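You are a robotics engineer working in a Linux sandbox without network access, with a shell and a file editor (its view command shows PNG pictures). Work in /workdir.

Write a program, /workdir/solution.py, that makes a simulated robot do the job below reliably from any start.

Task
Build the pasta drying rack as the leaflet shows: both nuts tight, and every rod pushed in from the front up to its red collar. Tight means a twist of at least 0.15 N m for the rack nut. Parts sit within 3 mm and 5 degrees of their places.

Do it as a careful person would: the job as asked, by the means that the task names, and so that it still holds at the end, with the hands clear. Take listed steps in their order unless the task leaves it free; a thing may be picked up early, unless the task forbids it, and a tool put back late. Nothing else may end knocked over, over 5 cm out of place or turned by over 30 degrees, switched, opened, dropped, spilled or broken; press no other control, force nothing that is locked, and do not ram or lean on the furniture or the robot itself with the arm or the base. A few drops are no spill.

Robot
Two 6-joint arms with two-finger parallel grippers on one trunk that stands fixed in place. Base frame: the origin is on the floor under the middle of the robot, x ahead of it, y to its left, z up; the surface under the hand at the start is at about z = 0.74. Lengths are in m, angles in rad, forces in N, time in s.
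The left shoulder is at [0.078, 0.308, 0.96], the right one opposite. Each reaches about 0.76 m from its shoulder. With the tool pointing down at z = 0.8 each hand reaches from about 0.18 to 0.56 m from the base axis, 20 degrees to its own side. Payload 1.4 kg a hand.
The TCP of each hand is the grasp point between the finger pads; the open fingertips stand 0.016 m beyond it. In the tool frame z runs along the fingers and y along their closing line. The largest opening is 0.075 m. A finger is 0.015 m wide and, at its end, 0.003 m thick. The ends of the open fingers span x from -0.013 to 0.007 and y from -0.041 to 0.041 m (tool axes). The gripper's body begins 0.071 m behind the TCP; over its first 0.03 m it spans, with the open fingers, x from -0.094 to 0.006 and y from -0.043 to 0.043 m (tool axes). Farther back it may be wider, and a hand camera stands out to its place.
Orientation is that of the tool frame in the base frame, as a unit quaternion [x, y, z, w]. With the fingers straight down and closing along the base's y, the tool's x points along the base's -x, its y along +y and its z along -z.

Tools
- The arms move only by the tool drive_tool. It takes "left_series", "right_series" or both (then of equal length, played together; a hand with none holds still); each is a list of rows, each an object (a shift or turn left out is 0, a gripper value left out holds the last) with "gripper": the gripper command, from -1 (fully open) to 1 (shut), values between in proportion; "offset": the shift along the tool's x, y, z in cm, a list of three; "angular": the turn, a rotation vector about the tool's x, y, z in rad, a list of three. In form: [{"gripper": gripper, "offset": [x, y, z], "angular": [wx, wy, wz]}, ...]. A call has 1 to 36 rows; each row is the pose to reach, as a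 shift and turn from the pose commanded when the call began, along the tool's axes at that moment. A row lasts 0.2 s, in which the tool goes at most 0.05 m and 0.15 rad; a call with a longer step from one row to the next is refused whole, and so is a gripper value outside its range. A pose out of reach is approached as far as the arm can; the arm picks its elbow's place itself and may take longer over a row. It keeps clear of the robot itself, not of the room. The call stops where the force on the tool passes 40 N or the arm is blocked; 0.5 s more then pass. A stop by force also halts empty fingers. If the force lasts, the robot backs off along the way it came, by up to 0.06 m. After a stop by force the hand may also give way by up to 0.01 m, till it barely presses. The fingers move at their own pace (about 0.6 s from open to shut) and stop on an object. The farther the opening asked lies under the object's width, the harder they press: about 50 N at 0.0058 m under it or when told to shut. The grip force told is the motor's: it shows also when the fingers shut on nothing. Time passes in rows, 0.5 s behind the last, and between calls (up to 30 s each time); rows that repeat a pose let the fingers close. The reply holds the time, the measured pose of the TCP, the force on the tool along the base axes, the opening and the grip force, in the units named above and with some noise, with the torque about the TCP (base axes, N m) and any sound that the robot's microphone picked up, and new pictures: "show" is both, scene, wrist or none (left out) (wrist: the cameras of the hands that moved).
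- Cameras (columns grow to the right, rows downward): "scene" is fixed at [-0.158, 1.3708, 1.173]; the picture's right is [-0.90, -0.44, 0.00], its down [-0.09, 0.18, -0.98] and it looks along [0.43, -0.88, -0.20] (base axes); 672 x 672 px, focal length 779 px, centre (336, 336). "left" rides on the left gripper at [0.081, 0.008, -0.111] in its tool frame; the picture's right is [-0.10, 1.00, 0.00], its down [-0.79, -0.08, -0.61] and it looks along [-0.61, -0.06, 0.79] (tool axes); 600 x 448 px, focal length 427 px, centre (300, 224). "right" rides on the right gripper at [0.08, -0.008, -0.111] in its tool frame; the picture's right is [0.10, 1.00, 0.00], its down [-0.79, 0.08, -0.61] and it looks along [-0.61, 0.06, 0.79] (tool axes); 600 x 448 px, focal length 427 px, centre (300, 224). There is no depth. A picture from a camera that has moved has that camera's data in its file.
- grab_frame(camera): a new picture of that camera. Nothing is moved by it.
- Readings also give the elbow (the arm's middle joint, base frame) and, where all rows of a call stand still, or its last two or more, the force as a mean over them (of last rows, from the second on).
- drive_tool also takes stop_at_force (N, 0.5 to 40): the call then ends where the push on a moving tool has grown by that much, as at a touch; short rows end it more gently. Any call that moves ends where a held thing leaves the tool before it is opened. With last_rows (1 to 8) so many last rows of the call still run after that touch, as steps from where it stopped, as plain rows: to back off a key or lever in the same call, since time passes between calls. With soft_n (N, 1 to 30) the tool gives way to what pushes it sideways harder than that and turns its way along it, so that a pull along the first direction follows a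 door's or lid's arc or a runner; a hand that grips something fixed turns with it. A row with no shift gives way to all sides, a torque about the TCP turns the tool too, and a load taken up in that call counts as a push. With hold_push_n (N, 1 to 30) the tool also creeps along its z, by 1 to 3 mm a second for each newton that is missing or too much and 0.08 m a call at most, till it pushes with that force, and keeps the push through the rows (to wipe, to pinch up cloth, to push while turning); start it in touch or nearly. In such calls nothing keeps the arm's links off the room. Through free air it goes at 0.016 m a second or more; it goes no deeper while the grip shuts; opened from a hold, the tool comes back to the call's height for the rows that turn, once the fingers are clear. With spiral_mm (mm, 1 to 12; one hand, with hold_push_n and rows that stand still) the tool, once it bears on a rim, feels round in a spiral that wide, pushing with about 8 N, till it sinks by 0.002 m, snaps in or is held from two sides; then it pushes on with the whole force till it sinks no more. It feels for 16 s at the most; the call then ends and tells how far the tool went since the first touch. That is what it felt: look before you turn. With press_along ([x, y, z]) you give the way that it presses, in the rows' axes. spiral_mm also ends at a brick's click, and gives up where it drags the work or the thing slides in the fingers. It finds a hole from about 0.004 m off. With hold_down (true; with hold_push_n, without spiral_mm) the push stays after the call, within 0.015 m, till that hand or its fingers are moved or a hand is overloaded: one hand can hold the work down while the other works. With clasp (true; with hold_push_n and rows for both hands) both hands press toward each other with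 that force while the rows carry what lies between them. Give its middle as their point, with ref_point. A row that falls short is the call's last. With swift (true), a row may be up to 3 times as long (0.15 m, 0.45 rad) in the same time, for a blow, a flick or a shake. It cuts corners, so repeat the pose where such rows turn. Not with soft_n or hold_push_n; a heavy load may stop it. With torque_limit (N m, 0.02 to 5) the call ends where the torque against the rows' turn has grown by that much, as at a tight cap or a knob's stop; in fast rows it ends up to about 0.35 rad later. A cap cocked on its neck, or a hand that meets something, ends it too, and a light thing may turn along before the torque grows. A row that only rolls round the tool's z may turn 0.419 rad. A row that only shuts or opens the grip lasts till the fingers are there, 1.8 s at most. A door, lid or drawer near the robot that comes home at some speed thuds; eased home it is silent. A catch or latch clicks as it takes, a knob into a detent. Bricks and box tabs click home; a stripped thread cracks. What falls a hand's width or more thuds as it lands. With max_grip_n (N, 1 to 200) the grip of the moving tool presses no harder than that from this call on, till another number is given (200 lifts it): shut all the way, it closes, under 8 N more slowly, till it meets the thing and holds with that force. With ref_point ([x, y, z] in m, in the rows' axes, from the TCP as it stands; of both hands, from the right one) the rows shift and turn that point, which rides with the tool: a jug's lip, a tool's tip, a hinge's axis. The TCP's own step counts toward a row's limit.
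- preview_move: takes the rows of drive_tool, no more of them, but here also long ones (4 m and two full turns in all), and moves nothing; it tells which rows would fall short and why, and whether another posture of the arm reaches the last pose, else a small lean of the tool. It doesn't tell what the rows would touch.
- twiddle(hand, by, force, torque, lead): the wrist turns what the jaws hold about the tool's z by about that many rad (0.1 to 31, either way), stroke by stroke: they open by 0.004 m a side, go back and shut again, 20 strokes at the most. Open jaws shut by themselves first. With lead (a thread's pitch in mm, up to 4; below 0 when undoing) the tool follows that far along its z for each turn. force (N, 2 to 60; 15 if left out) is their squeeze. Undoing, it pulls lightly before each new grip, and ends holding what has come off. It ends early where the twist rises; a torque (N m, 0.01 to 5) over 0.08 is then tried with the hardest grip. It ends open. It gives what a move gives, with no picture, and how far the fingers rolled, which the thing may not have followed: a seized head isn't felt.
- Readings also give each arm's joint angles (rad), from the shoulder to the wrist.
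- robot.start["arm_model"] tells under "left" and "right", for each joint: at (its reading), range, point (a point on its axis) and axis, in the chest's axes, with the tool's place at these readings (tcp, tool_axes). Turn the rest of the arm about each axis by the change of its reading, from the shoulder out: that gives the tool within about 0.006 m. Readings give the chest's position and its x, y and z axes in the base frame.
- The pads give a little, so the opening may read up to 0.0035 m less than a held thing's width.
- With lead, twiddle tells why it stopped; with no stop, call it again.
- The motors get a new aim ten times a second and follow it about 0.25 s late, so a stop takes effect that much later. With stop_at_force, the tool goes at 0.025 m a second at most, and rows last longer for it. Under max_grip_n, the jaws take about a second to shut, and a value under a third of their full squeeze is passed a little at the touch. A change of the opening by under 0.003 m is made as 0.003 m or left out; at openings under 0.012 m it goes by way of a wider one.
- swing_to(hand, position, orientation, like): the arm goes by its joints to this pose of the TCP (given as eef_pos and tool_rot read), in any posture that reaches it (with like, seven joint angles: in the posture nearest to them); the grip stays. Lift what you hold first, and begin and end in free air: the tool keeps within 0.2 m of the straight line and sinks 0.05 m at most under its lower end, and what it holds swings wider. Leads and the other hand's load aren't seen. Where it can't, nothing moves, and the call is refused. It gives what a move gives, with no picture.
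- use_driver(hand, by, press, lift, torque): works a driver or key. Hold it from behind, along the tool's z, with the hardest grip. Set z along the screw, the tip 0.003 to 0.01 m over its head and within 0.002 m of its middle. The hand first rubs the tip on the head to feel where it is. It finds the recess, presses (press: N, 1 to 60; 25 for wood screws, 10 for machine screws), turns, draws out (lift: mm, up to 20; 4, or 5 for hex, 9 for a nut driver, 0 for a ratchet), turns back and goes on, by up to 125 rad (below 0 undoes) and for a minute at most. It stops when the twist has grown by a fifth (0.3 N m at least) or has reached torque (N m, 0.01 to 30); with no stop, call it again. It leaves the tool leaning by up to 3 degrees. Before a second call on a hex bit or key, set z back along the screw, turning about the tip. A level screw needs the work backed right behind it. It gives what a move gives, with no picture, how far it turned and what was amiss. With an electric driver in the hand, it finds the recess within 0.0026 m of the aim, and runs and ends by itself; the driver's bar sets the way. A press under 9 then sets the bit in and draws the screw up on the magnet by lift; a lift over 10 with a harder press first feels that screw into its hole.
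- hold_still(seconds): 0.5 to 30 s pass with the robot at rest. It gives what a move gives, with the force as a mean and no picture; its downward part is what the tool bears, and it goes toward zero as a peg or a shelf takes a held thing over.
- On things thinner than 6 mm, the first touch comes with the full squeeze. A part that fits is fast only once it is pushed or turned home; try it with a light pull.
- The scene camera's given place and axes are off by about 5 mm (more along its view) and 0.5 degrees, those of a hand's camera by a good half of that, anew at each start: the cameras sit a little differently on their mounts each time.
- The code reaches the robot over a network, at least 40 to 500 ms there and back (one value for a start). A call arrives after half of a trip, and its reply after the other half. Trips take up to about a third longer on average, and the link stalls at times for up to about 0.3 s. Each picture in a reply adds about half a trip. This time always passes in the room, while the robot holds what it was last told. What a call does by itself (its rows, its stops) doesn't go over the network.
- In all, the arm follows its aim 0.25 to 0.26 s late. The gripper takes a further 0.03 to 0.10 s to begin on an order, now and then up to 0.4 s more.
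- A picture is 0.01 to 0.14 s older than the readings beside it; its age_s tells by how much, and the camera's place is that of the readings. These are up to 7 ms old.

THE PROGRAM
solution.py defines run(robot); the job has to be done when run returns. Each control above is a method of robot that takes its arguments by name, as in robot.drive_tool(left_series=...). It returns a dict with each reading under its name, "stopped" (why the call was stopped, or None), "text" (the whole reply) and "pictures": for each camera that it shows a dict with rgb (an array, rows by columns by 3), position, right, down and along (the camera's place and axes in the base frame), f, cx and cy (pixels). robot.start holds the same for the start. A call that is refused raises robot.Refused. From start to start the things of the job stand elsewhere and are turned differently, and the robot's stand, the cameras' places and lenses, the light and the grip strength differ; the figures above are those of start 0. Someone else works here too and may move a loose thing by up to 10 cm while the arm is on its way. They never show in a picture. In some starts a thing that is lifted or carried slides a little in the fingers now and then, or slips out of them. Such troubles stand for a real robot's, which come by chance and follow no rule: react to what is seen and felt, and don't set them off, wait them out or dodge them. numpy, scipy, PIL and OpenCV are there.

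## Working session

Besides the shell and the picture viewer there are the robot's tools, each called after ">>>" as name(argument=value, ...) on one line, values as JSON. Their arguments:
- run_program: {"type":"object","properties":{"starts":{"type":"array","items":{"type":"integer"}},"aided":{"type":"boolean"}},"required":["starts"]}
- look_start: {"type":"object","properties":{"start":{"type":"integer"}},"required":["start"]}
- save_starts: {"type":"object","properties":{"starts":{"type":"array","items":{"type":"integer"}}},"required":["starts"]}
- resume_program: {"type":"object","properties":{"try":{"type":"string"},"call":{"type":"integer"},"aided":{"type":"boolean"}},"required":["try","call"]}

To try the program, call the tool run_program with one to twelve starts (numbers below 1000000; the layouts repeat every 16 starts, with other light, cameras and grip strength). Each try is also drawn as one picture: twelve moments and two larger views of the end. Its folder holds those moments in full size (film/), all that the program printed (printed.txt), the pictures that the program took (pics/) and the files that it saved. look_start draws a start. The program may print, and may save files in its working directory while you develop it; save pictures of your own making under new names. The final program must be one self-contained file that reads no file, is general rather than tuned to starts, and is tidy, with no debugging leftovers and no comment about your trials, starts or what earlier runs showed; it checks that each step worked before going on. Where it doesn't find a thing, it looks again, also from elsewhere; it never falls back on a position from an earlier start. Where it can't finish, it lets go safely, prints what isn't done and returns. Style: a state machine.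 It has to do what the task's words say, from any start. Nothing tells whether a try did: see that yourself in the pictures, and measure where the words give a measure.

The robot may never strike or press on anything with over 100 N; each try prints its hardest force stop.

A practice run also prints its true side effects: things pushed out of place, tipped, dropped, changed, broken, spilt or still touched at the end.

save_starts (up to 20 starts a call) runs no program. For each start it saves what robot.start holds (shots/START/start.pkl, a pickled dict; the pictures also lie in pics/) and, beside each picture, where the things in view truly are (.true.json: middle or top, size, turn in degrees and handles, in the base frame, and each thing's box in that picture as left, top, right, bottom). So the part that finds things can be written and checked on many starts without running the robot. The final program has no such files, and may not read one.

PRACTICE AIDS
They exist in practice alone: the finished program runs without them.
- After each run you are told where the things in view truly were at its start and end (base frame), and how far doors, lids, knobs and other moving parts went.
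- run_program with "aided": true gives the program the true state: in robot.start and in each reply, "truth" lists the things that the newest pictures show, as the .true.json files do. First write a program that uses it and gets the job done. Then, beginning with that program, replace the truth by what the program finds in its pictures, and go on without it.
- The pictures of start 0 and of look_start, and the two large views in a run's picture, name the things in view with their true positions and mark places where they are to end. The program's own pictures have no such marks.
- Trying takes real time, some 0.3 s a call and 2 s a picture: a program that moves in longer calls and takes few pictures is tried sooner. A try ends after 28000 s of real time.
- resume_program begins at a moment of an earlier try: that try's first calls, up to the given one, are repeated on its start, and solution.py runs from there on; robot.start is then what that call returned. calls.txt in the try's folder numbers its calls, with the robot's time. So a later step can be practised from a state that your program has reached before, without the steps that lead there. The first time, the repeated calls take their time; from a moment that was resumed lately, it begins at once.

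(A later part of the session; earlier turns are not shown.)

```bash
cd /workdir; cat src/40_world*
```

```text
# ---------------------------------------------------------------- the filter

class Tally(namedtuple("Tally", "matched expected visible")):
    """Points of an outline: those that were found, that should have been found, and that were in view."""

    def share(self):
        return self.matched / (self.visible + 4)

    def score(self):
        return 1.5 * self.matched - 0.5 * self.expected

    def is_amiss(self, least=0.3):
        return self.expected > 12 and self.matched < least * (self.expected + 4)

    def __add__(self, other):
        return Tally(*(int(a + b) for a, b in zip(self, other)))


UNSEEN = Tally(0, 0, 0)


class Part:
    """frame is relative to parent: None (the world), an arm's tool or another part. seen tells of the last picture."""

    def __init__(self, kind, block):
        self.kind, self.block, self.shapes = kind, block, shapes_of(kind)
        self.solids = [shape for shape in self.shapes if shape.half is not None]
        self.cloud = np.vstack([np.zeros(3)] + [apply(shape.frame, shape.cloud()) for shape in self.solids])
        self.parent = self.frame = self.last_pose = None
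        self.seen, self.placed, self.haunts = UNSEEN, False, False

    def is_held(self):
        return isinstance(self.parent, Arm)


class World:
    """One Kalman filter over the errors of arms and cameras and the poses of the parts."""
    COUNTS = {"base": 1, "beam": 1, "rest": 1, "post": 2, "nut": 2, "rod": len(HOLES), "fingers": 1}

    def __init__(self, robot):
        self.robot = robot
        size = len(Arm.ERROR_MEAN)
        self.blocks = {"left": slice(0, size), "right": slice(size, 2 * size), "scene": slice(2 * size, 2 * size + 6)}
        kinds = [kind for kind, count in self.COUNTS.items() for _ in range(count)]
        self.parts = [Part(kind, slice(2 * size + 6 * i, 2 * size + 6 * i + 6)) for i, kind in enumerate(kinds, 1)]
        self.state = np.r_[Arm.ERROR_MEAN, Arm.ERROR_MEAN, np.zeros(6 + 6 * len(kinds))]
        self.cover = np.diag(np.r_[Arm.ERROR_SPREAD, Arm.ERROR_SPREAD, 0.006, 0.006, 0.012, [0.01] * 3,
                                   np.full(6 * len(kinds), 0.01)] ** 2)
        self.arms = {side: Arm(robot, side, self.state[self.blocks[side]]) for side in SIDES}
        for side, other in (SIDES, SIDES[::-1]):
            self.arms[side].partner = self.arms[other]
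        self.first_belief = self.state.copy(), self.cover.copy()
        self.casts = {camera: Picture(camera, data).colour_cast() for camera, data in robot.start["pictures"].items()}

    def all(self, kind):
        return [part for part in self.parts if part.kind == kind]

    def known(self):
        return [part for part in self.parts if part.frame is not None]

    def where(self, thing):
        if thing is None:
            return np.eye(4)
        if isinstance(thing, Arm):
            return thing.tool()
        return self.where(thing.parent) @ thing.frame @ nudge(self.state[thing.block])

    def sensitivity(self, thing):
        """The thing's twist for a change in each entry of the state."""
        if isinstance(thing, Part):
            result = self.sensitivity(thing.parent)
            result[:, thing.block] = adjoint(self.where(thing))
            return result
        result = np.zeros((6, len(self.state)))
        if thing is not None:
            result[:, self.blocks[thing.side]] = thing.sensitivity(thing.joints, thing.play)
        return result

    def doubt(self, thing, other, point):
        """Standard deviations (world axes) of the place and turn of thing, at a point, against other."""
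        slopes = adjoint(pose(-np.asarray(point))) @ (self.sensitivity(thing) - self.sensitivity(other))
        return np.sqrt(np.diag(slopes @ self.cover @ slopes.T))

    def put(self, part, frame, spread, parent=None):
        """Starts a part afresh at a world pose, with these standard deviations."""
        part.parent, part.frame = parent, inverse(self.where(parent)) @ frame
        self.cover[part.block] = self.cover[:, part.block] = 0
        self.loosen(part, np.maximum(spread, 2e-5))

    def loosen(self, part, spread, about=None):
        """Adds to a part's doubt, along and about the axes of a frame. Left out, these are the axes of
        the tool that holds the part, or else the world's."""
        frame = self.where(part)
        if about is None:
            about = part.parent.tool() if part.is_held() else pose(frame[:3, 3])
        axes = adjoint(inverse(frame) @ about) * spread
        self.cover[part.block, part.block] += axes @ axes.T

    def relabel(self, part, symmetry):
        """Describes the part by another of its symmetric poses."""
        axes = np.kron(np.eye(2), symmetry[:3, :3].T)
        part.frame = part.frame @ symmetry
        self.cover[part.block] = axes @ self.cover[part.block]
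        self.cover[:, part.block] = self.cover[:, part.block] @ axes.T

    def lose(self, part):
        """Gives up a part's place, and the places of the parts on it. One of the rack still counts as an obstacle."""
        for child in self.known():
            if child.parent is part:
                self.lose(child)
        part.last_pose, part.haunts = self.where(part), isinstance(part.parent, Part)
        part.parent, part.frame, part.placed = None, None, False

    def age(self):
        """Slop is forgotten as the joints move."""
        for side, arm in self.arms.items():
            index = np.arange(len(self.state))[self.blocks[side]][Arm.SLOP]
            keep = np.exp(-arm.travel / 0.15)
            self.state[index] *= keep
            self.cover[index] *= keep[:, None]
            self.cover[:, index] *= keep
            self.cover[index, index] += (1 - keep ** 2) * Arm.ERROR_SPREAD[Arm.SLOP] ** 2
            arm.travel[:] = 0

    def locate(self, picture):
        """Sets the picture's camera pose from the state and returns its sensitivity."""
        arm, block = self.arms.get(picture.camera), self.blocks[picture.camera]
        result = np.zeros((6, len(self.state)))
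        if arm:
            picture.frame = arm.true(*picture.posture)[0] @ arm.camera_seat()
            result[:, block] = arm.sensitivity(*picture.posture)
        else:
            picture.frame = picture.told @ nudge(self.state[block])
        result[:, block.stop - 6:block.stop] = adjoint(picture.frame)
        return result

    def grab(self, camera):
        picture = Picture(camera, self.robot.grab_frame(camera=camera)["pictures"][camera], self.casts[camera])
        arm = self.arms.get(camera)
        if arm:
            joints = arm.solve(picture.told @ inverse(arm.seat), arm.joints, arm.nominal, margin=-0.1)
            arm.note(arm.joints if joints is None else joints)
            picture.posture = arm.joints, arm.play
        self.age()
        self.locate(picture)
        self.mask(picture)
        return picture

    def probe(self, camera, spreads):
        """Where a new picture puts parts that may have given way for now. The filter stays as it is."""
        picture = self.grab(camera)
        state, cover, frames = self.state.copy(), self.cover.copy(), [part.frame for part in self.parts]
        for part, spread in spreads.items():
            self.loosen(part, *spread)
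        self.update(picture)
        result = [self.where(part) for part in spreads]
        self.state[:], self.cover = state, cover
        for part, frame in zip(self.parts, frames):
            part.frame = frame
        return result

    def mask(self, picture):
        hulls = [solid.corners(np.eye(4)) for solid in ROBOT_STAND]
        for side, arm in self.arms.items():
            pieces = arm.hulls()
            hulls += [apply(frame, hull.points) for frame, hull in (pieces[:7] if side == picture.camera else pieces)]
        picture.mask_out(hulls)

    def look(self, camera):
        picture = self.grab(camera)
        self.update(picture)
        return picture

    def edge_points(self, picture, part, frames):
        """For each of the part's shapes: pixels, depths, normals and twist slopes of its visible outline."""
        eye, to_camera = picture.frame[:3, 3], inverse(picture.frame)
        for shape in part.shapes:
            frame = frames[part] @ shape.frame
            pieces = shape.outline(apply(inverse(frame), eye)) if shape.kind else []
            if not pieces:
                continue
            points, along, out = (np.vstack(column) for column in zip(*pieces))
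            points, along, out = apply(frame, points), along @ frame[:3, :3].T, out @ frame[:3, :3].T
            seen = apply(to_camera, points)
            keep = picture.is_free(picture.project(seen), seen[:, 2])
            for other, other_frame in frames.items():
                for solid in other.solids if keep.any() and self.may_hide(other_frame, other, eye, points) else ():
                    if solid is not shape and (shape.outer or other is not part):
                        local = inverse(other_frame @ solid.frame)
                        keep &= ~solid.hides(apply(local, eye), apply(local, points))
            if keep.any():
                points, seen = points[keep], seen[keep]
                plane = cross(points - eye, along[keep])
                plane *= np.sign((plane * out[keep]).sum(1))[:, None]
                size = np.linalg.norm((plane @ picture.frame[:3, :2]), axis=1, keepdims=True) + 1e-12
                slope = plane / size * picture.focal / seen[:, 2:]
                yield (picture.project(seen), seen[:, 2], plane @ picture.frame[:3, :2] / size, shape,
                       np.hstack([slope, cross(points, slope)]))

    @staticmethod
    def may_hide(frame, part, eye, points):
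        rays = unit(points - eye)
        way = frame[:3, 3] - eye
        return (way @ way - (rays @ way) ** 2).min() < (part.cloud ** 2).sum(1).max() * 1.1

    def fit(self, pictures, parts, cover, live, prior=None, widest=60, worth=1.0):
        """Moves the state so that the outlines fit the pictures, narrowing the search as it firms up.

        The cameras of live pictures move with the state. Returns the new covariance."""
        prior, weight = self.state.copy() if prior is None else prior, np.linalg.inv(cover)
        narrowing, system, finished = 1.0, weight, False
        while not finished:
            cameras = [self.locate(picture) if live else 0 for picture in pictures]
            frames = {part: self.where(part) for part in self.known()}
            found = []
            for part, (picture, camera) in itertools.product(parts, zip(pictures, cameras)):
                edges = list(self.edge_points(picture, part, frames))
                if not edges:
                    continue
                relative = self.sensitivity(part) - camera
                slopes = np.vstack([edge[4] for edge in edges])
                blur = np.sqrt(((slopes @ (relative @ cover @ relative.T)) * slopes).sum(1))
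                reach = np.maximum(3, narrowing * np.clip(3 * blur, 4, widest))
                pieces = np.split(reach, np.cumsum([len(edge[0]) for edge in edges])[:-1])
                offsets, scores, blind = (np.concatenate(column) for column in zip(*(
                    picture.find_edges(*edge[:4], piece) for edge, piece in zip(edges, pieces))))
                found.append((part, reach, relative, slopes, offsets, scores, blind))
            finished = all(entry[1].max() <= 3 for entry in found)
            step = np.zeros(len(prior))
            for share in np.geomspace(0.6, 0.22, 5):
                system, pull = weight.copy(), weight @ (prior - self.state)
                for part in parts:
                    part.seen = UNSEEN
                for part, reach, relative, slopes, offsets, scores, blind in found:
                    width, rows = np.maximum(0.8, share * reach), np.arange(len(slopes))
                    misses = offsets - (slopes @ (relative @ step))[:, None]
                    trust = scores / (1 + (misses / width[:, None]) ** 2) ** 2
                    best, hits = trust.argmax(1), ((scores > 0.2) & (np.abs(misses) < 1.5)).any(1)
                    part.seen += hits.sum(), (hits | ~blind).sum(), len(rows)
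                    weighted = slopes.T * trust[rows, best] / np.maximum(1, width) ** 2 / (1 + len(rows) / 60)
                    system += relative.T @ (weighted @ slopes) @ relative
                    pull += relative.T @ (weighted @ offsets[rows, best])
                step = np.linalg.solve(system, pull)
            self.state += step
            narrowing *= 0.6
        cover = np.linalg.inv(weight + worth * (system - weight))
        return (cover + cover.T) / 2

    def update(self, picture):
        """Takes in a new picture. If it fits badly, a much less certain arm is tried as well."""
        parts, prior, results = self.known(), self.state.copy(), []
        for slack in (0, 0.012):
            self.state[:], cover = prior, self.cover.copy()
            if picture.camera in self.arms:
                index = np.arange(len(prior))[self.blocks[picture.camera]][Arm.SLOP]
                cover[index, index] += slack ** 2
            cover = self.fit([picture], parts, cover, True)
            tallies = [part.seen for part in parts]
            total = sum(tallies, UNSEEN)
            results.append((total.matched * (0.9 if slack else 1), self.state.copy(), cover, tallies))
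            if total.matched >= 0.75 * total.expected or picture.camera not in self.arms:
                break
        _, self.state[:], self.cover, tallies = max(results, key=lambda result: result[0])
        for part, tally in zip(parts, tallies):
            part.seen = tally
        self.absorb()
        self.locate(picture)

    def fit_seat(self, arm, pictures):
        """Corrects the seat of a hand's camera by where the open fingers show in its pictures."""
        fingers, picture = self.all("fingers")[0], self.grab(arm.side)
        picture.image = np.max([picture.image] + [other.image for other in pictures], 0)
        picture.mask_out([])
        self.put(fingers, arm.tool(), [0.0004] * 3 + [0.003] * 3, arm)
        self.cover = self.fit([picture], [fingers], self.cover, True, widest=25)
        dbg('seat', arm.side, mm(arm.errors[22:]), fingers.seen)
        self.state[fingers.block] = 0
        fingers.parent = fingers.frame = None
        self.first_belief = self.state.copy(), self.cover.copy()

    def calibrate(self, pictures, widest):
        """Fits the arms, the cameras and the parts on the table to all pictures at once, from the first belief on."""
        prior, self.cover = self.first_belief[0], self.first_belief[1].copy()
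        for part in self.known():
            self.put(part, self.where(part), [0.03, 0.03, 0.0002, 0.001, 0.001, 0.1])
        self.cover = self.fit(pictures, self.known(), self.cover, True, prior, widest, 0.1)
        self.absorb()
        for picture in pictures:
            self.locate(picture)

    def recover(self, picture, part):
        """Seeks a part that fits badly farther off, and moves it there if it then fits clearly better."""
        frame, cover = self.where(part), self.cover.copy()
        best = part.seen.score() + 5, part.frame, cover, part.seen
        if part.is_held():
            tool, lengthwise = part.parent.tool(), frame[:3, LONG_AXIS[part.kind]]
            guesses = [turned(frame, angle * DEG * tool[:3, 1], tool[:3, 3]) for angle in (0, -14, 14, -28, 28, -45, 45)]
            guesses += [shifted(frame, shift * lengthwise) for shift in (-0.012, 0.012, -0.025, 0.025)]
            guesses = [(guess, np.array([0.004, 0.0005, 0.004, 0.01, 0.06, 0.01])) for guess in guesses]
        else:
            guesses = [(frame, size * np.array([1, 1, 0, 0, 0, 10])) for size in (0.003, 0.008)]
        for guess, spread in guesses:
            self.cover = cover.copy()
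            self.put(part, guess, spread, part.parent)
            self.cover = self.fit([picture], [part], self.cover, False)
            self.absorb()
            change = difference(self.where(part), frame)
            score = part.seen.score() - 300 * norm(change[:3]) - 10 * norm(change[3:])
            if part.seen.share() > 0.5 and score > best[0]:
                dbg('recovered', part.kind, mm(change[:3]), dg(change[3:]), tuple(part.seen), 'from', tuple(best[3]))
                self.loosen(part, spread / 4)
                best = score, part.frame, self.cover, part.seen
        _, part.frame, self.cover, part.seen = best

    def absorb(self):
        for part in self.known():
            part.frame = part.frame @ nudge(self.state[part.block])
            self.state[part.block] = 0

    def trial(self, part, frame, spread, pictures):
        """The tally of a missing part that is fitted alone from a guessed pose, and the pose that it comes to."""
        self.put(part, frame, spread)
        self.fit(pictures, [part], self.cover, False)
        self.absorb()
        frame, part.frame = part.frame, None
        return part.seen, frame
```

```bash
cd /workdir; cat src/50_space*
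```

```text
# ---------------------------------------------------------------- free space

class Space:
    """What an arm, with whatever it carries, has to keep clear of."""

    def __init__(self, world, arm, ignore=(), carried=None, opening=None, partner_at=None):
        self.arm, self.opening = arm, opening
        if carried is None:
            carried = [(part, part.frame) for part in world.known() if part.parent is arm]
        self.carried = carried
        self.locals = np.array([inverse(solid.frame) for solid in KEEP_OUT])
        self.halves = np.array([solid.half for solid in KEEP_OUT])
        self.cloud = STAND_CLOUD
        self.partner_hulls = arm.partner.hulls(partner_at)
        self.partner_cloud = np.vstack([apply(frame, hull.skin) for frame, hull in self.partner_hulls])
        for part in world.known():
            if part not in ignore and part not in dict(carried):
                moves = part.parent is arm.partner and partner_at is not None
                self.add(part, self.partner_hulls[-1][0] @ part.frame if moves else world.where(part))
        for part in world.parts:
            if part.frame is None and part.haunts:
                self.add(part, part.last_pose)

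    def add(self, part, frame):
        self.locals = np.vstack([self.locals, [inverse(frame @ solid.frame) for solid in part.solids]])
        self.halves = np.vstack([self.halves, [solid.half for solid in part.solids]])
        self.cloud = np.vstack([self.cloud, apply(frame, part.cloud)])

    def gap_of(self, points):
        local = points @ self.locals[:, :3, :3].transpose(0, 2, 1) + self.locals[:, None, :3, 3]
        return min((np.abs(local) - self.halves[:, None]).max(2).min(), points[:, 2].min() - TABLE)

    def in_sight(self, eye, target):
        ray = np.linspace(eye, target + 0.035 * unit(eye - target), 40)
        return self.gap_of(ray) > 0.004 and all(hull.distance(apply(inverse(frame), ray)) > 0.008
                                                for frame, hull in self.partner_hulls)

    def partner_gap(self, postures):
        return min(hull.distance(apply(inverse(frame), self.partner_cloud))
                   for joints in postures for frame, hull in self.arm.hulls(joints, self.opening))

    def gap(self, joints):
        """The least distance between the arm or its load and anything else."""
        hulls = self.arm.hulls(joints, self.opening)
        gaps = [self.gap_of(np.vstack([apply(frame, hull.points) for frame, hull in hulls[:8] + hulls[9:]]))]
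        for frame, hull in hulls:
            local = inverse(frame)
            gaps += [hull.distance(apply(local, self.cloud)), hull.distance(apply(local, self.partner_cloud)) - 0.01]
        gaps.append(hulls[8][1].distance(apply(inverse(hulls[8][0]) @ hulls[-1][0], hulls[-1][1].points)) + 0.008)
        for part, grip in self.carried:
            frame = hulls[-1][0] @ grip
            points = apply(frame, part.cloud)
            gaps.append(self.gap_of(points))
            gaps += [hull.distance(apply(inverse(link), points)) for link, hull in hulls[8:10]]
            for solid in part.solids:
                local = inverse(frame @ solid.frame)
                gaps += [solid.distance(apply(local, self.cloud)).min(),
                         solid.distance(apply(local, self.partner_cloud)).min() - 0.01]
        return min(gaps)

    @staticmethod
    def straight(start, end, is_free):
        count = int(np.abs(end - start).max() / 0.04) + 2
        path = np.linspace(start, end, count)
        order = sorted(range(1, count), key=lambda i: -(i & -i))
        return list(path[1:]) if all(is_free(path[i]) for i in order) else None

    def route(self, end):
        """A joint path from the arm's place to end, or None. It keeps the wider of the margins if it can."""
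        start = self.arm.joints
        ends = [(joints, 0.8 * self.gap(joints) - 0.001) for joints in (start, end)]
        for margin, growth, tries in ((0.022, 0.05, 150), (0.015, 0.0, 500)) if ends[1][1] > -0.0035 else ():
            path = self.connect(start, end, tries, lambda joints: self.gap(joints) > min(
                [margin] + [gap + growth * norm(joints - other) for other, gap in ends]))
            if path:
                return path
        return None

    def connect(self, start, end, tries, is_free):
        """Grows a tree of postures from either end till the two meet."""
        arm, path = self.arm, self.straight(start, end, is_free)
        if path:
            return path
        random = np.random.default_rng(0)
        trees = [[(start, [])], [(end, [])]]
        for count in range(tries):
            grown, other = trees[count % 2], trees[1 - count % 2]
            joints, way = grown[random.integers(len(grown)) if count > 40 else 0]
            shift = random.normal(0, 0.04, 3) + [-0.03, 0, 0.04]
            step = np.linalg.lstsq(arm.jacobian(joints), np.r_[shift, random.normal(0, 0.1, 3)], rcond=0.05)[0]
            via = np.clip(joints + step * min(1, 0.6 / np.abs(step).max()), *(arm.limits + [0.04, -0.04]).T)
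            leg = is_free(via) and self.straight(joints, via, is_free)
            if not leg:
                continue
            grown.append((via, way + leg))
            goal, back = min(other, key=lambda node: norm(node[0] - via) + 0.02 * len(node[1]))
            bridge = self.straight(via, goal, is_free)
            if bridge:
                path = [grown[0][0]] + way + leg + bridge[:-1] + back[::-1] + [other[0][0]]
                return (path if count % 2 == 0 else path[::-1])[1:]
        return None


# ---------------------------------------------------------------- finding things

class Map:
    """What several pictures agree on, seen from above. Pixels that show one of the known bodies tell nothing."""
    CELL, LOW, SHAPE = 0.0025, np.array([0.12, -0.7]), (280, 560)
    LEVELS = TABLE + np.arange(0.006, 0.27, 0.01)

    def __init__(self, pictures, known=()):
        self.pictures, self.known = pictures, known
        self.cells = (np.moveaxis(np.indices(self.SHAPE), 0, -1) * self.CELL + self.LOW).astype(np.float32)

    def evidence(self, kinds, heights):
        """A layer for each height, from -1 (no picture shows one of the materials there) to nearly 1 (many do)."""
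        total, count = (np.full((len(heights), *self.SHAPE), prior, np.float32) for prior in (-0.3, 0.3))
        for picture in self.pictures:
            telling = np.ones(picture.depth.shape, np.uint8)
            for body in self.known:
                telling[picture.covered_by(body)[0]] = 0
            weight = cv2.erode(telling, np.ones((5, 5), np.uint8)) * np.float32(0.6 if picture.camera == "scene" else 1)
            vote = 2 * np.max([likeness(picture.image, kind) for kind in kinds], 0) - 1
            layers, to_camera = np.dstack([vote * weight, weight]), inverse(picture.frame).astype(np.float32)
            ground = self.cells @ to_camera[:3, :2].T + to_camera[:3, 3]
            for i, height in enumerate(np.float32(heights)):
                seen = ground + height * to_camera[:3, 2]
                pixels = picture.project(seen)
                votes = picture.sample(pixels, layers) * picture.is_free(pixels, seen[..., 2])[..., None]
                total[i] += votes[..., 0]
                count[i] += votes[..., 1]
        return total / count

    def views(self, places):
        """How many of the hands' pictures show these places on the table."""
        count = np.zeros(len(places))
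        for picture, corner in itertools.product(self.pictures, corners((-0.04, -0.04, TABLE), (0.04, 0.04, TABLE))):
            seen = apply(inverse(picture.frame), np.c_[places, np.zeros(len(places))] + corner)
            count += picture.is_free(picture.project(seen), seen[:, 2]) * (seen[:, 2] < 0.55) / 8
        return count

    def read(self, layer, places):
        cells = ((places - self.LOW) / self.CELL)[..., ::-1].astype(np.float32)
        return cv2.remap(layer, cells.reshape(len(cells), -1, 2), None, cv2.INTER_LINEAR).reshape(places.shape[:-1])

    def spots(self, layer, radius, least):
        """The middles of small patches, best first."""
        smooth = cv2.GaussianBlur(layer, (0, 0), radius / self.CELL / 2)
        peaks = (smooth >= cv2.dilate(smooth, np.ones((11, 11), np.uint8))) & (smooth > least)
        return self.cells[peaks][np.argsort(-smooth[peaks])][:20].astype(float)

    @staticmethod
    def template(length, width):
        """Points on a bar and around it, and their weights."""
        along = np.linspace(-0.47, 0.47, 16) * length
        inside = [(x, y * width) for x in along for y in (-0.35, 0, 0.35)]
        around = [(x, y * (width / 2 + 0.011)) for x in along for y in (-1, 1)]
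        around += [(x * (length / 2 + out), y * width) for x in (-1, 1) for out in (0.008, 0.018) for y in (-0.3, 0.3)]
        return np.array(inside + around), np.r_[[1 / len(inside)] * len(inside), [-1 / len(around)] * len(around)]

    def bar(self, layer, length, width, places=None, ahead=0.0):
        """Score, place and yaw of the best fitting level bar; its middle lies ahead of the place."""
        if places is None:
            places = self.cells[::2, ::2][cv2.blur(layer, (3, 3))[::2, ::2] > 0].astype(float)
        (offsets, weights), best = self.template(length, width), (-1.0, None, None)
        for yaw in np.arange(0, 360 if ahead else 180, 2) * DEG if len(places) else ():
            scores = self.read(layer, places[:30000, None] + (offsets + [ahead, 0]) @ turn(yaw * EZ)[:2, :2].T) @ weights
            if scores.max() > best[0]:
                best = float(scores.max()), places[scores.argmax()], yaw
        return best

    def blobs(self, kind):
        """The middles of small things of a material at any height, best first."""
        volume = np.array([cv2.GaussianBlur(layer, (0, 0), 3) for layer in self.evidence([kind], self.LEVELS)])
        volume -= 0.5 * (self.LEVELS - TABLE)[:, None, None]
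        return [np.r_[place, self.LEVELS[np.argmax([self.read(layer, place[None])[0] for layer in volume])]]
                for place in self.spots(volume.max(0), 0.003, -0.2)[:3]]

    def sticks(self, kinds, length, width):
        """Frames of bars that lie any way at any height, best first. They are found by trying pairs of points."""
        volume, random = self.evidence(kinds, self.LEVELS), np.random.default_rng(0)
        low, size = np.r_[self.LOW, self.LEVELS[0]], np.array([self.CELL, self.CELL, self.LEVELS[1] - self.LEVELS[0]])
        offsets, weights = self.template(length, width)

        def best_of(ends):
            middles, ways = ends.mean(1), unit(ends[:, 1] - ends[:, 0])
            sides = unit(cross(EZ + 1e-6 * EX, ways))
            points = middles[:, None] + offsets[:, :1] * ways[:, None] + offsets[:, 1:] * sides[:, None]
            scores = map_coordinates(volume, ((points - low) / size).T[[2, 0, 1]], order=1, mode="nearest").T @ weights
            scores -= 0.5 * (middles[:, 2] - TABLE) + 50 * np.maximum(0, TABLE + width / 3 - ends[..., 2].min(1))
            best = scores.argmax()
            return scores[best], middles[best] + np.outer([-0.5, 0.5], length * ways[best])

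        cells = np.argwhere(volume > 0.25)
        seeds, sureness, found = low + cells[:, [1, 2, 0]] * size, volume[tuple(cells.T)] ** 4, []
        while len(seeds) > 20 and len(found) < 3:
            first, second = seeds[random.choice(len(seeds), (2, 200000), p=sureness / sureness.sum(dtype=float))]
            apart = np.linalg.norm(second - first, axis=1)
            pairs = np.stack([first, second], 1)[(apart > 0.2 * length) & (apart < length)][:8000]
            if not len(pairs):
                break
            ways = unit(pairs[:, 1] - pairs[:, 0])
            middles = pairs.mean(1) + ways * random.uniform(-0.3, 0.3, (len(pairs), 1)) * length
            score, ends = best_of(middles[:, None] + np.array([[-0.5], [0.5]]) * length * ways[:, None])
            for spread in np.geomspace(0.015, 0.001, 10):
                slides = random.normal(0, 2 * spread, (300, 1, 1)) * unit(ends[1] - ends[0])
                score, ends = best_of(np.vstack([ends[None], ends + slides + random.normal(0, spread, (300, 2, 3))]))
            found.append((-score, along_x(ends.mean(0), ends[1] - ends[0])))
            keep = np.linalg.norm(cross(seeds - ends[0], unit(ends[1] - ends[0])), axis=1) > width + 0.02
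            seeds, sureness = seeds[keep], sureness[keep]
        dbg('sticks', [(round(-cost, 2), mm(frame[:3, 3]).tolist(), frame[:3, 0].round(2).tolist()) for cost, frame in ranked(found)])
        return [frame for cost, frame in ranked(found) if cost < -0.5]

    def leads(self, kind):
        """For each thing that may be a stray part of this kind, the poses that the part might have there."""
        def quarters(axis, counts):
            return [pose(rotation=turn(count * np.pi / 2 * axis)) for count in counts]

        if kind == "nut":
            turns = quarters(EY, (0, 2)) + [yaw @ side for yaw in quarters(EZ, np.arange(0, 4, 0.5))
                                            for side in quarters(EY, [1])]
            return [[pose(place) @ way @ pose(-NUT_HEIGHT / 2 * EZ) for way in turns] for place in self.blobs("green")]
        if kind == "post":
            kinds, size = ["wood"], (POST_LENGTH + TENON_LENGTH, POST_SIDE)
            turns = [roll @ end @ pose((TENON_LENGTH - POST_LENGTH) / 2 * EZ)
                     for roll in quarters(EX, (0, 0.5)) for end in quarters(EY, (-1, 1))]
        elif kind == "beam":
            kinds, size, turns = ["wood"], BEAM_SIZE[:2], quarters(EX, (0, 0.5, 1, 1.5))
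        else:
            kinds, size, turns = ["wood", "red"], (2 * ROD_HALF, 1.5 * ROD_RADIUS), quarters(EZ, (0, 2))
        return [[frame @ way for way in turns] for frame in self.sticks(kinds, *size)]
```

```bash
cd /workdir; head -c 29000 src/60_skills*
```

```text
# ---------------------------------------------------------------- grips

# frame: the tool's pose in the part's axes; width: of the part there; opening: of the fingers on the way in.
Grip = namedtuple("Grip", "frame width opening cost")
BACK, LIFT = pose((0, 0, -0.05)), 0.036 * EZ


def grips_of(kind):
    """The ways to hold a part, each for one of its symmetric poses. The dear ones are for parts that have fallen."""
    if kind == "post":
        spots = [(POST_LENGTH - 0.02, 35, 0), (POST_LENGTH - 0.018, 25, 0.2), (POST_LENGTH - 0.025, 47, 0.2),
                 (POST_LENGTH - 0.03, 62, 0.6), (POST_LENGTH - 0.04, 80, 1.2), (0.12, 70, 1.5), (0.09, 90, 2),
                 (0.08, 115, 2.5), (0.05, 90, 3), (0.1, -90, 3), (0.12, -65, 3), (0.08, -115, 3)]
        return [Grip(pose(height * EZ, hand_axes(0, pitch * DEG)) @ pose(-shallow * EZ), POST_SIDE, 0.06 - 2 * shallow,
                     cost + 200 * shallow) for height, pitch, cost in spots for shallow in (0, 0.008)[:1 + (cost > 0.5)]]
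    if kind == "beam":
        level = [Grip(pose(place * EX, hand_axes((yaw - 90) * DEG, np.pi / 2, roll * DEG)) @ pose(-shallow * EZ),
                      BEAM_SIZE[2], 0.06, abs(yaw) / 100 + 20 * abs(place) + 400 * shallow)
                 for place in (0, -0.038, 0.038) for yaw in (0, -15, 15, -30, 30) for roll in (-90, 90)
                 for shallow in (0, 0.006)[:1 + (abs(yaw) < 20)]]
        above = [Grip(pose(rotation=turn(tip * DEG * EX))
                      @ pose((place, 0, 0.007 + abs(lean) / 15000 + abs(tip) / 2700), hand_axes(0, lean * DEG)),
                      BEAM_SIZE[1], 0.048 if tip else 0.06, abs(lean - 10) / 40 + abs(tip) / 8 + 6 * abs(place))
                 for place in (-0.065, 0.04) for lean in (15, 0, 30, -15) for tip in (0, -12, 12, -22, 22)]
        return level + above
    if kind == "nut":
        return [Grip(pose((0, 0, 0.012), hand_axes(0, pitch * DEG)) @ pose((0.002, 0, -0.0095)), 2 * NUT_RADIUS, 0.045,
                     abs(pitch - 22) / 30 + 3 * (abs(pitch) > 45))
                for pitch in (0, 12, 25, 32, 38, 58, 70, 90, 120, -60, -90, -130, 180)]
    return [Grip(pose((place, 0, height), hand_axes(0, pitch * DEG)), 2 * ROD_RADIUS, 0.021, abs(pitch - 30) / 30 + cost)
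            for place, height, cost in ((-0.042, 0.005, 0), (0.05, 0.005, 1.5), (-0.042, 0.0115, 2), (0.05, 0.0135, 3.5),
                                        (-0.085, 0.0115, 4)) for pitch in (30, 15, 42, 0, -20)]


def clasped(kind, frame):
    """How a part at this pose in the tool's axes lies once the fingers have shut: square between them."""
    axis = frame[:3, LONG_AXIS[kind]]
    normal = unit(EY - axis * axis[1])
    if kind in ("post", "beam"):
        normal = max(np.vstack([frame[:3, :3].T, -frame[:3, :3].T]), key=lambda face: face[1])
    pivot = frame[:3, 3] - axis * (axis @ frame[:3, 3])
    return shifted(turned(frame, unit(cross(normal, EY)) * np.arccos(min(1, normal[1])), pivot), -pivot[1] * EY)


def symmetries_of(kind):
    if kind == "beam":
        return [pose(rotation=turn(np.pi * axis)) for axis in (0 * EX, EZ, EX, EY)]
    axis, count = {"post": (EZ, 4), "nut": (EZ, 18), "rod": (EX, 12)}[kind]
    return [pose(rotation=turn(2 * np.pi * k / count * axis)) for k in range(count)]


def rests_of(kind):
    """The poses in which a part stays on a level top, against a frame on that top."""
    if kind == "post":
        return [pose((-POST_LENGTH / 2, 0, POST_SIDE / 2), turn(np.pi / 2 * EY))]
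    if kind == "beam":
        return [pose(BEAM_SIZE[2] / 2 * EZ), pose(BEAM_SIZE[1] / 2 * EZ, turn(np.pi / 2 * EX))]
    if kind == "nut":
        return [np.eye(4), pose((0, 0, NUT_RADIUS), turn(np.pi / 2 * EY))]
    slope = (COLLAR_RADIUS - ROD_RADIUS) / (ROD_HALF - COLLAR_FRONT)
    return [pose((COLLAR_RADIUS + slope * COLLAR_FRONT) * EZ, turn(slope * EY))]


# ---------------------------------------------------------------- moving, looking, taking

# Standard deviations along and about the world's axes or, for a part in a hand, the tool's.
LYING = np.array([0.004, 0.004, 0.0001, 0.0002, 0.0002, 2 * DEG])
STANDING = np.array([0.004, 0.004, 0.0005, 0.005, 0.005, DEG])
SLIDE = np.array([0.0003] * 3 + [0.004] * 3)
SLIP = np.array([0.002, 0.0004, 0.002, 0.005, 0.025, 0.005])
NUDGED = np.array([0.0002, 0.0002, 0, 0, 0, 0.001])
STRAY = np.array([0.006] * 3 + [0.06] * 3)
STILL = np.zeros(6)


class Bench:
    """The skills that the steps of the job are made of."""
    # Poses of the left hand: TCP, then yaw, pitch and roll in degrees. The right hand mirrors them.
    HOME = ((0.25, 0.47, 1.0), 15, 10, 0)
    FIRST_VIEWS = [((0.30, 0.45, 0.98), 10, 10, -60), ((0.30, 0.38, 0.93), 10, 15, 0), ((0.27, 0.30, 0.90), -10, 0, 0),
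                   ((0.28, 0.28, 0.92), -40, 55, 0), ((0.33, 0.18, 1.0), -30, 40, 40), ((0.30, 0.12, 1.02), -50, 45, -50),
                   ((0.28, 0.15, 0.97), -10, 10, 0), ((0.27, 0.30, 0.98), -35, 15, 0)]

    def __init__(self, robot):
        self.robot = robot
        self.world = World(robot)
        self.arms = list(self.world.arms.values())
        self.base, self.beam, self.rest = (self.world.all(kind)[0] for kind in ("base", "beam", "rest"))
        self.posts, self.nuts, self.rods = (self.world.all(kind) for kind in ("post", "nut", "rod"))
        self.homes = {arm: self.posture(arm, self.HOME) for arm in self.arms}
        self.random = np.random.default_rng(0)
        self.first_poses = {}
        self.troubles = 0

    def whim(self):
        """Noise on the costs, so that what has just failed is tried in another way."""
        return self.random.uniform(0, 0.6 * self.troubles)

    # ---- motion

    @staticmethod
    def posture(arm, view, shift=0.0):
        (x, y, z), yaw, pitch, roll = view
        axes = hand_axes(arm.sign * yaw * DEG, pitch * DEG, arm.sign * roll * DEG)
        return arm.solve(shifted(pose((x, arm.sign * y, z), axes), shift))

    def held(self, arm):
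        return next((part for part in self.world.known() if part.parent is arm), None)

    def feel_hold(self, arm):
        part = self.held(arm)
        if part and arm.opening < 0.5 * arm.grip.width:
            self.world.lose(part)
            arm.load = 0
            raise Setback("the %s slipped out of the %s hand" % (part.kind, arm.side))

    def follow(self, arm, path, opening=None, pace=1.0, push=0.0):
        if path is None:
            raise Setback("the %s arm finds no way to a pose" % arm.side)
        stopped = arm.drive(path, opening, pace, push)
        self.feel_hold(arm)
        if stopped:
            raise Setback("the %s arm was stopped: %s" % (arm.side, stopped))

    def travel(self, arm, path, opening):
        """Follows a path through free air, and makes sure of its end."""
        self.follow(arm, path, opening)
        if np.abs(arm.joints - path[-1]).max() > 0.06:
            dbg('re-anchor', mm(arm.joints - path[-1]))
            arm.command = arm.joints.copy()
            self.follow(arm, Space(self.world, arm).route(path[-1]))

    def go(self, arm, joints, opening=None):
        """Goes to a posture by a free way."""
        if joints is None:
            raise Setback("a pose is out of the %s arm's reach" % arm.side)
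        if opening is not None and opening < arm.opening - 0.006:
            arm.set_fingers(opening)
        path = Space(self.world, arm, opening=opening).route(joints)
        if path is None and self.is_idle(arm.partner) and joints is not self.homes[arm]:
            self.park(arm.partner)
            path = Space(self.world, arm, opening=opening).route(joints)
        self.travel(arm, path, opening)

    def glide(self, arm, *goals, pace=0.6, push=0.0):
        """Goes in straight lines."""
        self.follow(arm, arm.line(goals), pace=pace, push=push)

    def feed(self, arm, goal, way, point, limit, step=0.006):
        """Works the tool to goal along way, pushing harder while it does not get on. Returns what is left."""
        force, left = 0.0, np.inf
        while force <= limit:
            now = (goal[:3, 3] - arm.tool()[:3, 3]) @ way
            dbg('   feed left', mm(now), 'force', force, arm.force)
            if now < 0.0005:
                break
            force += 2.5 if now > left - 0.25 * step else 0
            left = now
            joints = arm.solve(shifted(goal, -way * max(0, left - step)), arm.joints, margin=0.01)
            if joints is None or arm.lean(joints, force * way, point, 2):
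                break
        self.feel_hold(arm)
        return (goal[:3, 3] - arm.tool()[:3, 3]) @ way

    def withdraw(self, arm):
        """Takes a hand that is at work straight back to where it can move freely."""
        goal, arm.retreat = arm.retreat, None
        if goal is not None:
            self.glide(arm, goal, pace=0.5)

    def is_idle(self, arm):
        return self.held(arm) is None and arm.retreat is None

    def park(self, arm):
        if np.abs(arm.joints - self.homes[arm]).max() > 0.1:
            self.go(arm, self.homes[arm], None if self.held(arm) else MAX_OPENING)

    def make_room(self, arm, postures):
        postures = [joints for joints in postures if joints is not None]
        if postures and self.is_idle(arm.partner) and Space(self.world, arm).partner_gap(postures) < 0.03:
            self.park(arm.partner)

    @staticmethod
    def reach(space, tools, least=0.001):
        """A cost for their awkwardness and the postures for a run of tool poses, or None."""
        postures, limits = [], space.arm.limits
        for tool in tools:
            postures.append(space.arm.solve(tool, postures[-1] if postures else None, margin=0.04 + 5 * least))
            if postures[-1] is None:
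                return None
        if not all(space.gap(joints) > least for joints in postures):
            return None
        slack = np.minimum(postures - limits[:, 0], limits[:, 1] - postures).min(0)
        return float(np.maximum(0, [0.3, 0.3, 0.4, 0.25, 0.5, 0.3] - slack).sum() * 4), postures

    def room(self, arm, opening=None, carried=(), ignore=()):
        """The space as it will be with the other arm parked."""
        others = [part for part in self.world.known() if part.is_held()]
        return Space(self.world, arm, list(ignore) + others, list(carried), opening, self.homes[arm.partner])

    def is_clear(self, part, frame, least):
        """Whether a part that lies there is clear of the others, and of the cradles that the rods came in."""
        others = [apply(self.world.where(other), other.cloud) for other in self.world.known() if other is not part]
        others += [apply(shifted(place, side * EY), other.cloud) for other, place in self.first_poses.items()
                   if other.kind == "rod" for side in (-0.018, 0.018)]
        return all(solid.distance(apply(inverse(frame @ solid.frame), np.vstack(others))).min() > least
                   for solid in part.solids)

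    # ---- looking

    def watch(self, arm, target, postures=(), elevation=30, distance=0.22, facing=None):
        """Takes a picture of a place, from the side of facing if that can be, clear of the other arm's postures."""
        world = self.world
        spaces = [Space(world, arm, opening=0.07, partner_at=joints) for joints in [None, *postures]]
        near = heading(arm.points[0] - target)
        wanted = near if facing is None else heading(facing)
        views = itertools.product(near + np.arange(-100, 101, 12.5) * DEG, (10, 22, 35, 50, 65), (0, 0.05, 0.11, 0.19))
        for azimuth, rise, farther in sorted(views, key=lambda view: abs(wrap(view[0] - wanted)) * 1.5
                                             + abs(view[1] - elevation) / 20 + view[2] / 0.08 + self.whim()):
            eye = target + (distance + farther) * (turn(azimuth * EZ) @ turn(-rise * DEG * EY))[:, 0]
            axes = hand_axes(azimuth + np.pi, (62 - rise) * DEG)
            joints = arm.solve(pose(eye - axes @ arm.seat[:3, 3], axes), margin=0.06)
            if joints is None or np.abs(joints - arm.joints).max() < 0.1 or not spaces[0].in_sight(eye, target):
                continue
            path = all(space.gap(joints) > 0.018 for space in spaces) and spaces[0].route(joints)
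            if path:
                dbg('watch', arm.side, 'off', dg(wrap(azimuth - wanted)), 'rise', rise, farther)
                self.travel(arm, path, 0.07)
                return world.look(arm.side)
        return None

    def track(self, camera, spreads):
        """Looks, allowing that some parts have shifted by their spreads, or by much more if they fit badly."""
        world = self.world
        picture = world.grab(camera)
        for part, spread in spreads.items():
            world.loosen(part, spread)
        world.update(picture)
        for part in spreads:
            if part.seen.is_amiss(0.45):
                world.recover(picture, part)

    def find_base(self, plan):
        reachable = np.array(list(itertools.product(np.arange(0.25, 0.65, 0.005), np.arange(-0.3, 0.3, 0.005))))
        score, place, yaw = plan.bar(plan.evidence(["brown"], [TABLE + 0.024])[0], *BASE_SIZE[:2], reachable)
        dbg('base', score, place)
        if score < 0.5:
            raise Setback("the base is not to be seen")
        yaw = np.pi / 2 + wrap(yaw - np.pi / 2, np.pi)
        self.world.put(self.base, flat(*place, TABLE + BASE_SIZE[2] / 2, yaw), LYING * [5, 5, 1, 1, 1, 2])

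    def admit(self, kind, guesses, spread, pictures):
        """Puts a missing part at the best of the guesses, if its outline is there and is not that of a known one."""
        world, options = self.world, []
        part = next((part for part in world.all(kind) if part.frame is None), None)
        others = [world.where(other)[:3, 3] for other in world.all(kind) if other.frame is not None]

        def is_new(frame):
            return all(norm(other - frame[:3, 3]) > (0.012 if kind == "rod" else 0.02) for other in others)

        for guess in filter(is_new, guesses) if part else ():
            tally, frame = world.trial(part, guess, spread, pictures)
            dbg('admit', kind, mm(frame[:3, 3]), frame[:3, LONG_AXIS.get(kind, 0)].round(2), tuple(tally))
            if tally.share() > 0.45 and is_new(frame):
                options.append((-tally.score(), frame))
        if options:
            world.put(part, cheapest(options)[1], spread)
        return bool(options)

    def find_parts(self, plan):
        """Finds the parts as they are laid out: in their holders, or on the table."""
        missing = {part.kind for part in self.world.parts if part.frame is None}
        if "post" in missing:
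            layers = plan.evidence(["wood"], TABLE + np.array([0.04, 0.065, 0.09, 0.13, 0.17]))
            for a, b in itertools.combinations(plan.spots((layers.min(0) + layers.mean(0)) / 2, 0.012, 0.2)[:4], 2):
                if abs(norm(a - b) - 0.18) < 0.02:
                    yaw = heading(a - b)
                    for place in (a, b):
                        self.admit("post", [flat(*place, TABLE + REST_SIZE[2], yaw)], STANDING, plan.pictures)
                    self.admit("rest", [flat(*(a + b) / 2, TABLE + REST_SIZE[2] / 2, yaw)], LYING, plan.pictures)
        if "beam" in missing:
            score, place, yaw = plan.bar(plan.evidence(["wood"], [TABLE + 0.018])[0], *BEAM_SIZE[:2])
            if score > 0.6:
                self.admit("beam", [flat(*place, TABLE + BEAM_SIZE[2] / 2, yaw)], LYING, plan.pictures)
        if "nut" in missing:
            for place in plan.spots(plan.evidence(["green"], [TABLE + 0.014])[0], 0.012, 0.0):
                self.admit("nut", [flat(*place, TABLE, 0)], LYING, plan.pictures)
        if "rod" in missing:
            wood, red = (plan.evidence([kind], [ROD_LEVEL])[0] for kind in ("wood", "red"))
            collar = (COLLAR_BACK + COLLAR_FRONT) / 2
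            for place in plan.spots(red, 0.005, -0.5):
                near = place + np.array(list(itertools.product((-0.002, 0, 0.002), repeat=2)))
                score, place, yaw = plan.bar(np.maximum(wood, red), 2 * ROD_HALF, ROD_RADIUS, near, -collar)
                if score > 0.6:
                    self.admit("rod", [flat(*place, ROD_LEVEL, yaw) @ pose(-collar * EX)],
                               [0.003, 0.003, 0.0003, 0.002, 0.002, 2 * DEG], plan.pictures)

    def missing(self):
        return [part for part in self.world.parts if part.frame is None and part.kind in MASS]

    def first_look(self):
        """Finds the base, and with it the gross errors of the arms; then the other parts and the fine ones."""
        world = self.world
        for arm in self.arms:
            self.go(arm, self.homes[arm], MAX_OPENING)
        pictures = [world.grab("scene")]
        for arm in self.arms:
            for view in self.FIRST_VIEWS:
                joints = self.posture(arm, view, np.array([-0.01, 0, 0.03]) * self.whim())
                if joints is not None:
                    self.go(arm, joints)
                    pictures.append(world.grab(arm.side))
            self.park(arm)
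            world.fit_seat(arm, [picture for picture in pictures if picture.camera == arm.side])
        self.find_base(Map(pictures))
        world.calibrate(pictures, 60)
        for widest in (15, 8):
            self.find_parts(Map(pictures))
            world.calibrate(pictures, widest)
        return pictures

    def explore(self, pictures, around, count):
        """Adds pictures of the least seen places on the table near around, and yields after each."""
        places = np.array(list(itertools.product((0.2, 0.31, 0.42, 0.53, 0.62), np.arange(-0.55, 0.56, 0.11))))
        remote = np.linalg.norm(places[:, None] - np.array(around)[:, :2], axis=2).min(1) / 0.2
        for _ in range(count):
            best = np.argmin(Map(pictures).views(places) + remote)
            remote[best] += 1
            for arm in sorted(filter(self.is_idle, self.arms), key=lambda arm: -arm.sign * places[best, 1]):
                picture = self.watch(arm, np.r_[places[best], TABLE], elevation=65, distance=0.3)
                if picture:
                    pictures.append(picture)
                    yield
                    break

    def inspect(self, place, distance):
        """Pictures of a place from several sides."""
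        pictures = []
        for arm in sorted(filter(self.is_idle, self.arms), key=lambda arm: norm(arm.points[0] - place)):
            if len(pictures) < 3:
                self.park(arm.partner)
                for swing, elevation in ((-50, 45), (50, 45), (0, 65))[:3 - len(pictures)]:
                    facing = turn(swing * DEG * EZ) @ (arm.points[0] - place)
                    pictures += filter(None, [self.watch(arm, place, (), elevation, distance, facing)])
        return pictures

    def hunt(self, part):
        """Seeks a part that has been moved or has fallen, and may lie any way. Returns whether it was found."""
        world, pictures, tried = self.world, [self.world.look("scene")], []
        known = [solid.corners(world.where(other)) for other in world.known() if other.kind in MASS
                 and (other.kind == "nut") == (part.kind == "nut") for solid in other.solids]
        last = [] if part.last_pose is None else [part.last_pose]
        spread = STRAY * ([0.7, 0.7, 0.7, 3, 3, 3] if part.kind == "nut" else 1)

        def middle(frame):
            return apply(frame, part.cloud.mean(0))

        for _ in self.explore(pictures, [middle(frame) for frame in last or [world.where(self.base)]], 14):
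            places = [middle(guesses[0]) for guesses in Map(pictures, known).leads(part.kind)]
            places = [place for place in list(map(middle, last)) * part.haunts + places
                      if all(norm(place - other) > 0.04 for other in tried)]
            if places:
                tried.append(places[0])
                pictures += self.inspect(places[0], 0.2 if part.kind == "nut" else 0.28)
                near = [guess for guesses in Map(pictures, known).leads(part.kind) for guess in guesses
                        if norm(middle(guess) - places[0]) < 0.1]
                if self.admit(part.kind, near + last * part.haunts, spread, pictures[1:]):
                    world.cover = world.fit(pictures[1:], [part], world.cover, False, worth=0.1)
                    world.absorb()
                    return True
        return False

    # ---- taking and laying down

    def pick_options(self, part, frame, choices):
        """Those of the choices (cost, arm, grip) in which a part at frame can be taken, best first."""
        options, spaces = [], {}
        for cost, arm, grip in ranked(choices):
            if len(options) >= 4 and cost > ranked(options)[3][0]:
                break
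            if (arm, grip.opening) not in spaces:
                spaces[arm, grip.opening] = self.room(arm, grip.opening, ignore=[part])
                spaces[arm, grip.opening].add(part, frame)
            for symmetry in symmetries_of(part.kind):
                tool = frame @ symmetry @ grip.frame
                if tool[2, 2] > 0.1 or (part.kind != "beam" and abs(tool[2, 1]) > 0.3):
                    continue
                found = self.reach(spaces[arm, grip.opening], [tool, tool @ BACK])
                if found and arm.solve(shifted(tool, LIFT), found[1][0]) is not None:
                    options.append((cost + found[0] + self.whim(), arm, grip, symmetry))
        return ranked(options)

    def meet(self, giver, between):
        """A pose of the giver's tool, easy on both arms, with the other tool at between from it."""
        arms = giver, giver.partner
        place = self.random.uniform((0.27, -0.12, 0.88), (0.45, 0.12, 1.15))
        easy = np.concatenate([(0.6 * arm.sign, 0, 1.9, 0, np.pi / 2, 0) for arm in arms])
        easy += self.random.normal(0, 1, 12) * np.tile([0.2, 0.2, 0.2, 0.5, 0.4, 0.9], 2)
        joints, weights = easy.copy(), np.r_[[100] * 3, [30] * 3, [12] * 3, np.tile([1, 0.5, 1, 1, 1.5, 0.7], 2)]
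        for _ in range(12):
            (first, *screws), (second, *others) = arms[0].nominal(joints[:6]), arms[1].nominal(joints[6:])
            goal = first @ between
            own, other = (np.hstack([cross(axes, frame[:3, 3] - points), axes]).T
                          for frame, (points, axes) in ((goal, screws), (second, others)))
            slopes = np.vstack([np.hstack([-own, other]), np.hstack([0 * own, other])[:3], np.eye(12)])
            miss = np.r_[difference(goal, second), place - second[:3, 3], easy - joints]
            step = np.linalg.lstsq(slopes * weights[:, None], miss * weights, rcond=None)[0]
            joints += step / max(1, np.abs(step).max() / 0.6)
        return arms[0].nominal(joints[:6])[0]

    def plan_hand_over(self, giver, tool, grip_frame, part, choices):
        """Cost, a posture of the giver, whose tool is now so turned, and the grip and symmetry in which the
        other hand can take the part there in one of the choices. None if there is none."""
        taker, options = giver.partner, []
        pairs = [(cost, grip, symmetry, inverse(grip_frame) @ symmetry @ grip.frame)
                 for cost, arm, grip in ranked(choices) if arm is taker for symmetry in symmetries_of(part.kind)]
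        pairs = [pair for pair in pairs if giver.hand_gap(pair[3], pair[1].opening) > 0.012]
        carrying = self.room(giver, carried=[(part, inverse(grip_frame))], opening=0.06)
        for count in range(600 if pairs else 0):
            if len(options) >= 8 or (options and count > 150):
                break
            cost, grip, symmetry, between = pairs[int(len(pairs) * self.random.random() ** 2)]
            meeting = self.meet(giver, between)
            given = self.reach(carrying, [meeting, meeting @ BACK], 0.008)
            if given and carrying.gap(given[1][0]) > 0.02:
                space = Space(self.world, taker, [part], [], grip.opening, given[1][0])
                space.add(part, meeting @ inverse(grip_frame))
                taken = self.reach(space, [meeting @ between, meeting @ between @ BACK], 0.002)
                if taken:
                    swing = norm(difference(meeting, tool)[3:])
                    options.append((cost + given[0] + taken[0] + swing, given[1][0], grip, symmetry))
        dbg('hand-over options', len(pairs), len(options), count if pairs else None, [round(o[0], 2) for o in options])
        return cheapest(options)

    def confirm(self, arm, part):
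        """Looks at a part that is about to be taken; it may have been moved."""
        in_hand = part.is_held()
        self.track(arm.side, {part: np.array([1, 1, 1, 5, 5, 5] if in_hand else [1, 1, 0, 0, 0, 5]) * 0.0005})
        dbg('confirm', part.kind, tuple(part.seen))
        if part.seen.is_amiss(0.25):
            if not in_hand:
                self.world.lose(part)
            raise Setback("the %s is not where it was" % part.kind)

    def grasp(self, arm, part, grip, symmetry):
        """Shuts a hand on a part; the other hand lets go if it holds it."""
        world = self.world
        world.relabel(part, symmetry)

        def goal():
            return world.where(part) @ grip.frame

        postures = [arm.solve(goal() @ BACK), arm.solve(goal())]
        self.make_room(arm, postures)
        self.go(arm, postures[0], grip.opening)
        self.confirm(arm, part)
        arm.grip, arm.retreat = grip, goal() @ BACK
        self.glide(arm, goal() @ pose((0, 0, -0.025)))
        self.confirm(arm, part)
        self.glide(arm, goal() @ pose((0, 0, -0.015)), goal(), pace=0.4)
        arm.settle(goal(), close=0.0013, square=0.03, tries=3)
        width = arm.set_fingers(0)
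        dbg('grasp', part.kind, arm.side, 'width', mm(width), 'miss', mm((inverse(goal()) @ arm.tool())[:3, 3]))
        if not -0.005 < width - grip.width < 0.009:
            raise Setback("the %s hand did not get hold of the %s" % (arm.side, part.kind))
        giver, tool = part.parent, arm.tool()
        world.put(part, tool @ clasped(part.kind, inverse(tool) @ world.where(part)), [0.0012] * 3 + [0.02] * 3, arm)
        arm.load, arm.retreat = MASS[part.kind], None
        if isinstance(giver, Arm):
            self.let_go(giver)

    def check_hold(self, arm):
        """Finds how the held part lies in the fingers now."""
        self.feel_hold(arm)
        part = self.held(arm)
        self.track(arm.side, {part: SLIP})
        if part.seen.is_amiss():
            self.track("scene", {part: SLIP})
        if part.seen.is_amiss() and self.is_idle(arm.partner):
            if self.watch(arm.partner, self.world.where(part)[:3, 3], distance=0.3):
                self.track(arm.partner.side, {part: SLIP})
        if part.seen.is_amiss():
            raise Setback("the %s is not to be made out in the hand" % part.kind)

    def let_go(self, arm, retreat=None):
        arm.load, arm.retreat = 0, arm.tool() @ BACK if retreat is None else retreat
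        arm.set_fingers(arm.grip.opening)
        self.withdraw(arm)

    def pick_up(self, part, finals, every):
        """Lifts a part in one of the final grips, or else in the one from which it is best handed over."""
        frame = self.world.where(part)
        option, hand_over = cheapest(self.pick_options(part, frame, finals)), None
        if option is None:
            options = [option for arm in self.arms for option in
                       self.pick_options(part, frame, [choice for choice in every if choice[1] is arm])[:2]]
            if not options:
                raise Setback("the %s is out of reach" % part.kind)
            plans = [self.plan_hand_over(arm, frame @ symmetry @ grip.frame,
                                         inverse(clasped(part.kind, inverse(grip.frame))), part, finals)
                     for _, arm, grip, symmetry in options]
            option, hand_over = min(zip(options, plans), key=lambda pair: pair[0][0] + (pair[1] or [100])[0])
        cost, arm, grip, symmetry = option
        dbg('pick', part.kind, arm.side, 'cost %.2f' % cost, mm(grip.frame[:3, 3]), dg(np.arccos(-grip.frame[2, 2])))
        self.grasp(arm, part, grip, symmetry)
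        arm.retreat = shifted(arm.tool(), LIFT)
        self.withdraw(arm)
        self.check_hold(arm)
        return hand_over

    def lay_down(self, arm, choices=()):
        """Lays the held part on a free spot among the others, where it is best taken in one of the choices."""
        world, part, options = self.world, self.held(arm), []
        space = self.room(arm, arm.grip.opening)
        places = np.array([frame[:3, 3] for frame in self.first_poses.values()])
        poses = [rest @ symmetry for rest in rests_of(part.kind) for symmetry in symmetries_of(part.kind)]
        poses = [frame for frame in poses if (frame @ inverse(part.frame))[2, 2] < -0.4]
        for _ in range(2000 if poses else 0):
            x, y, _ = self.random.dirichlet([0.1] * len(places)) @ places
            frame = flat(x, y, TABLE, self.random.uniform(-np.pi, np.pi)) @ p
```

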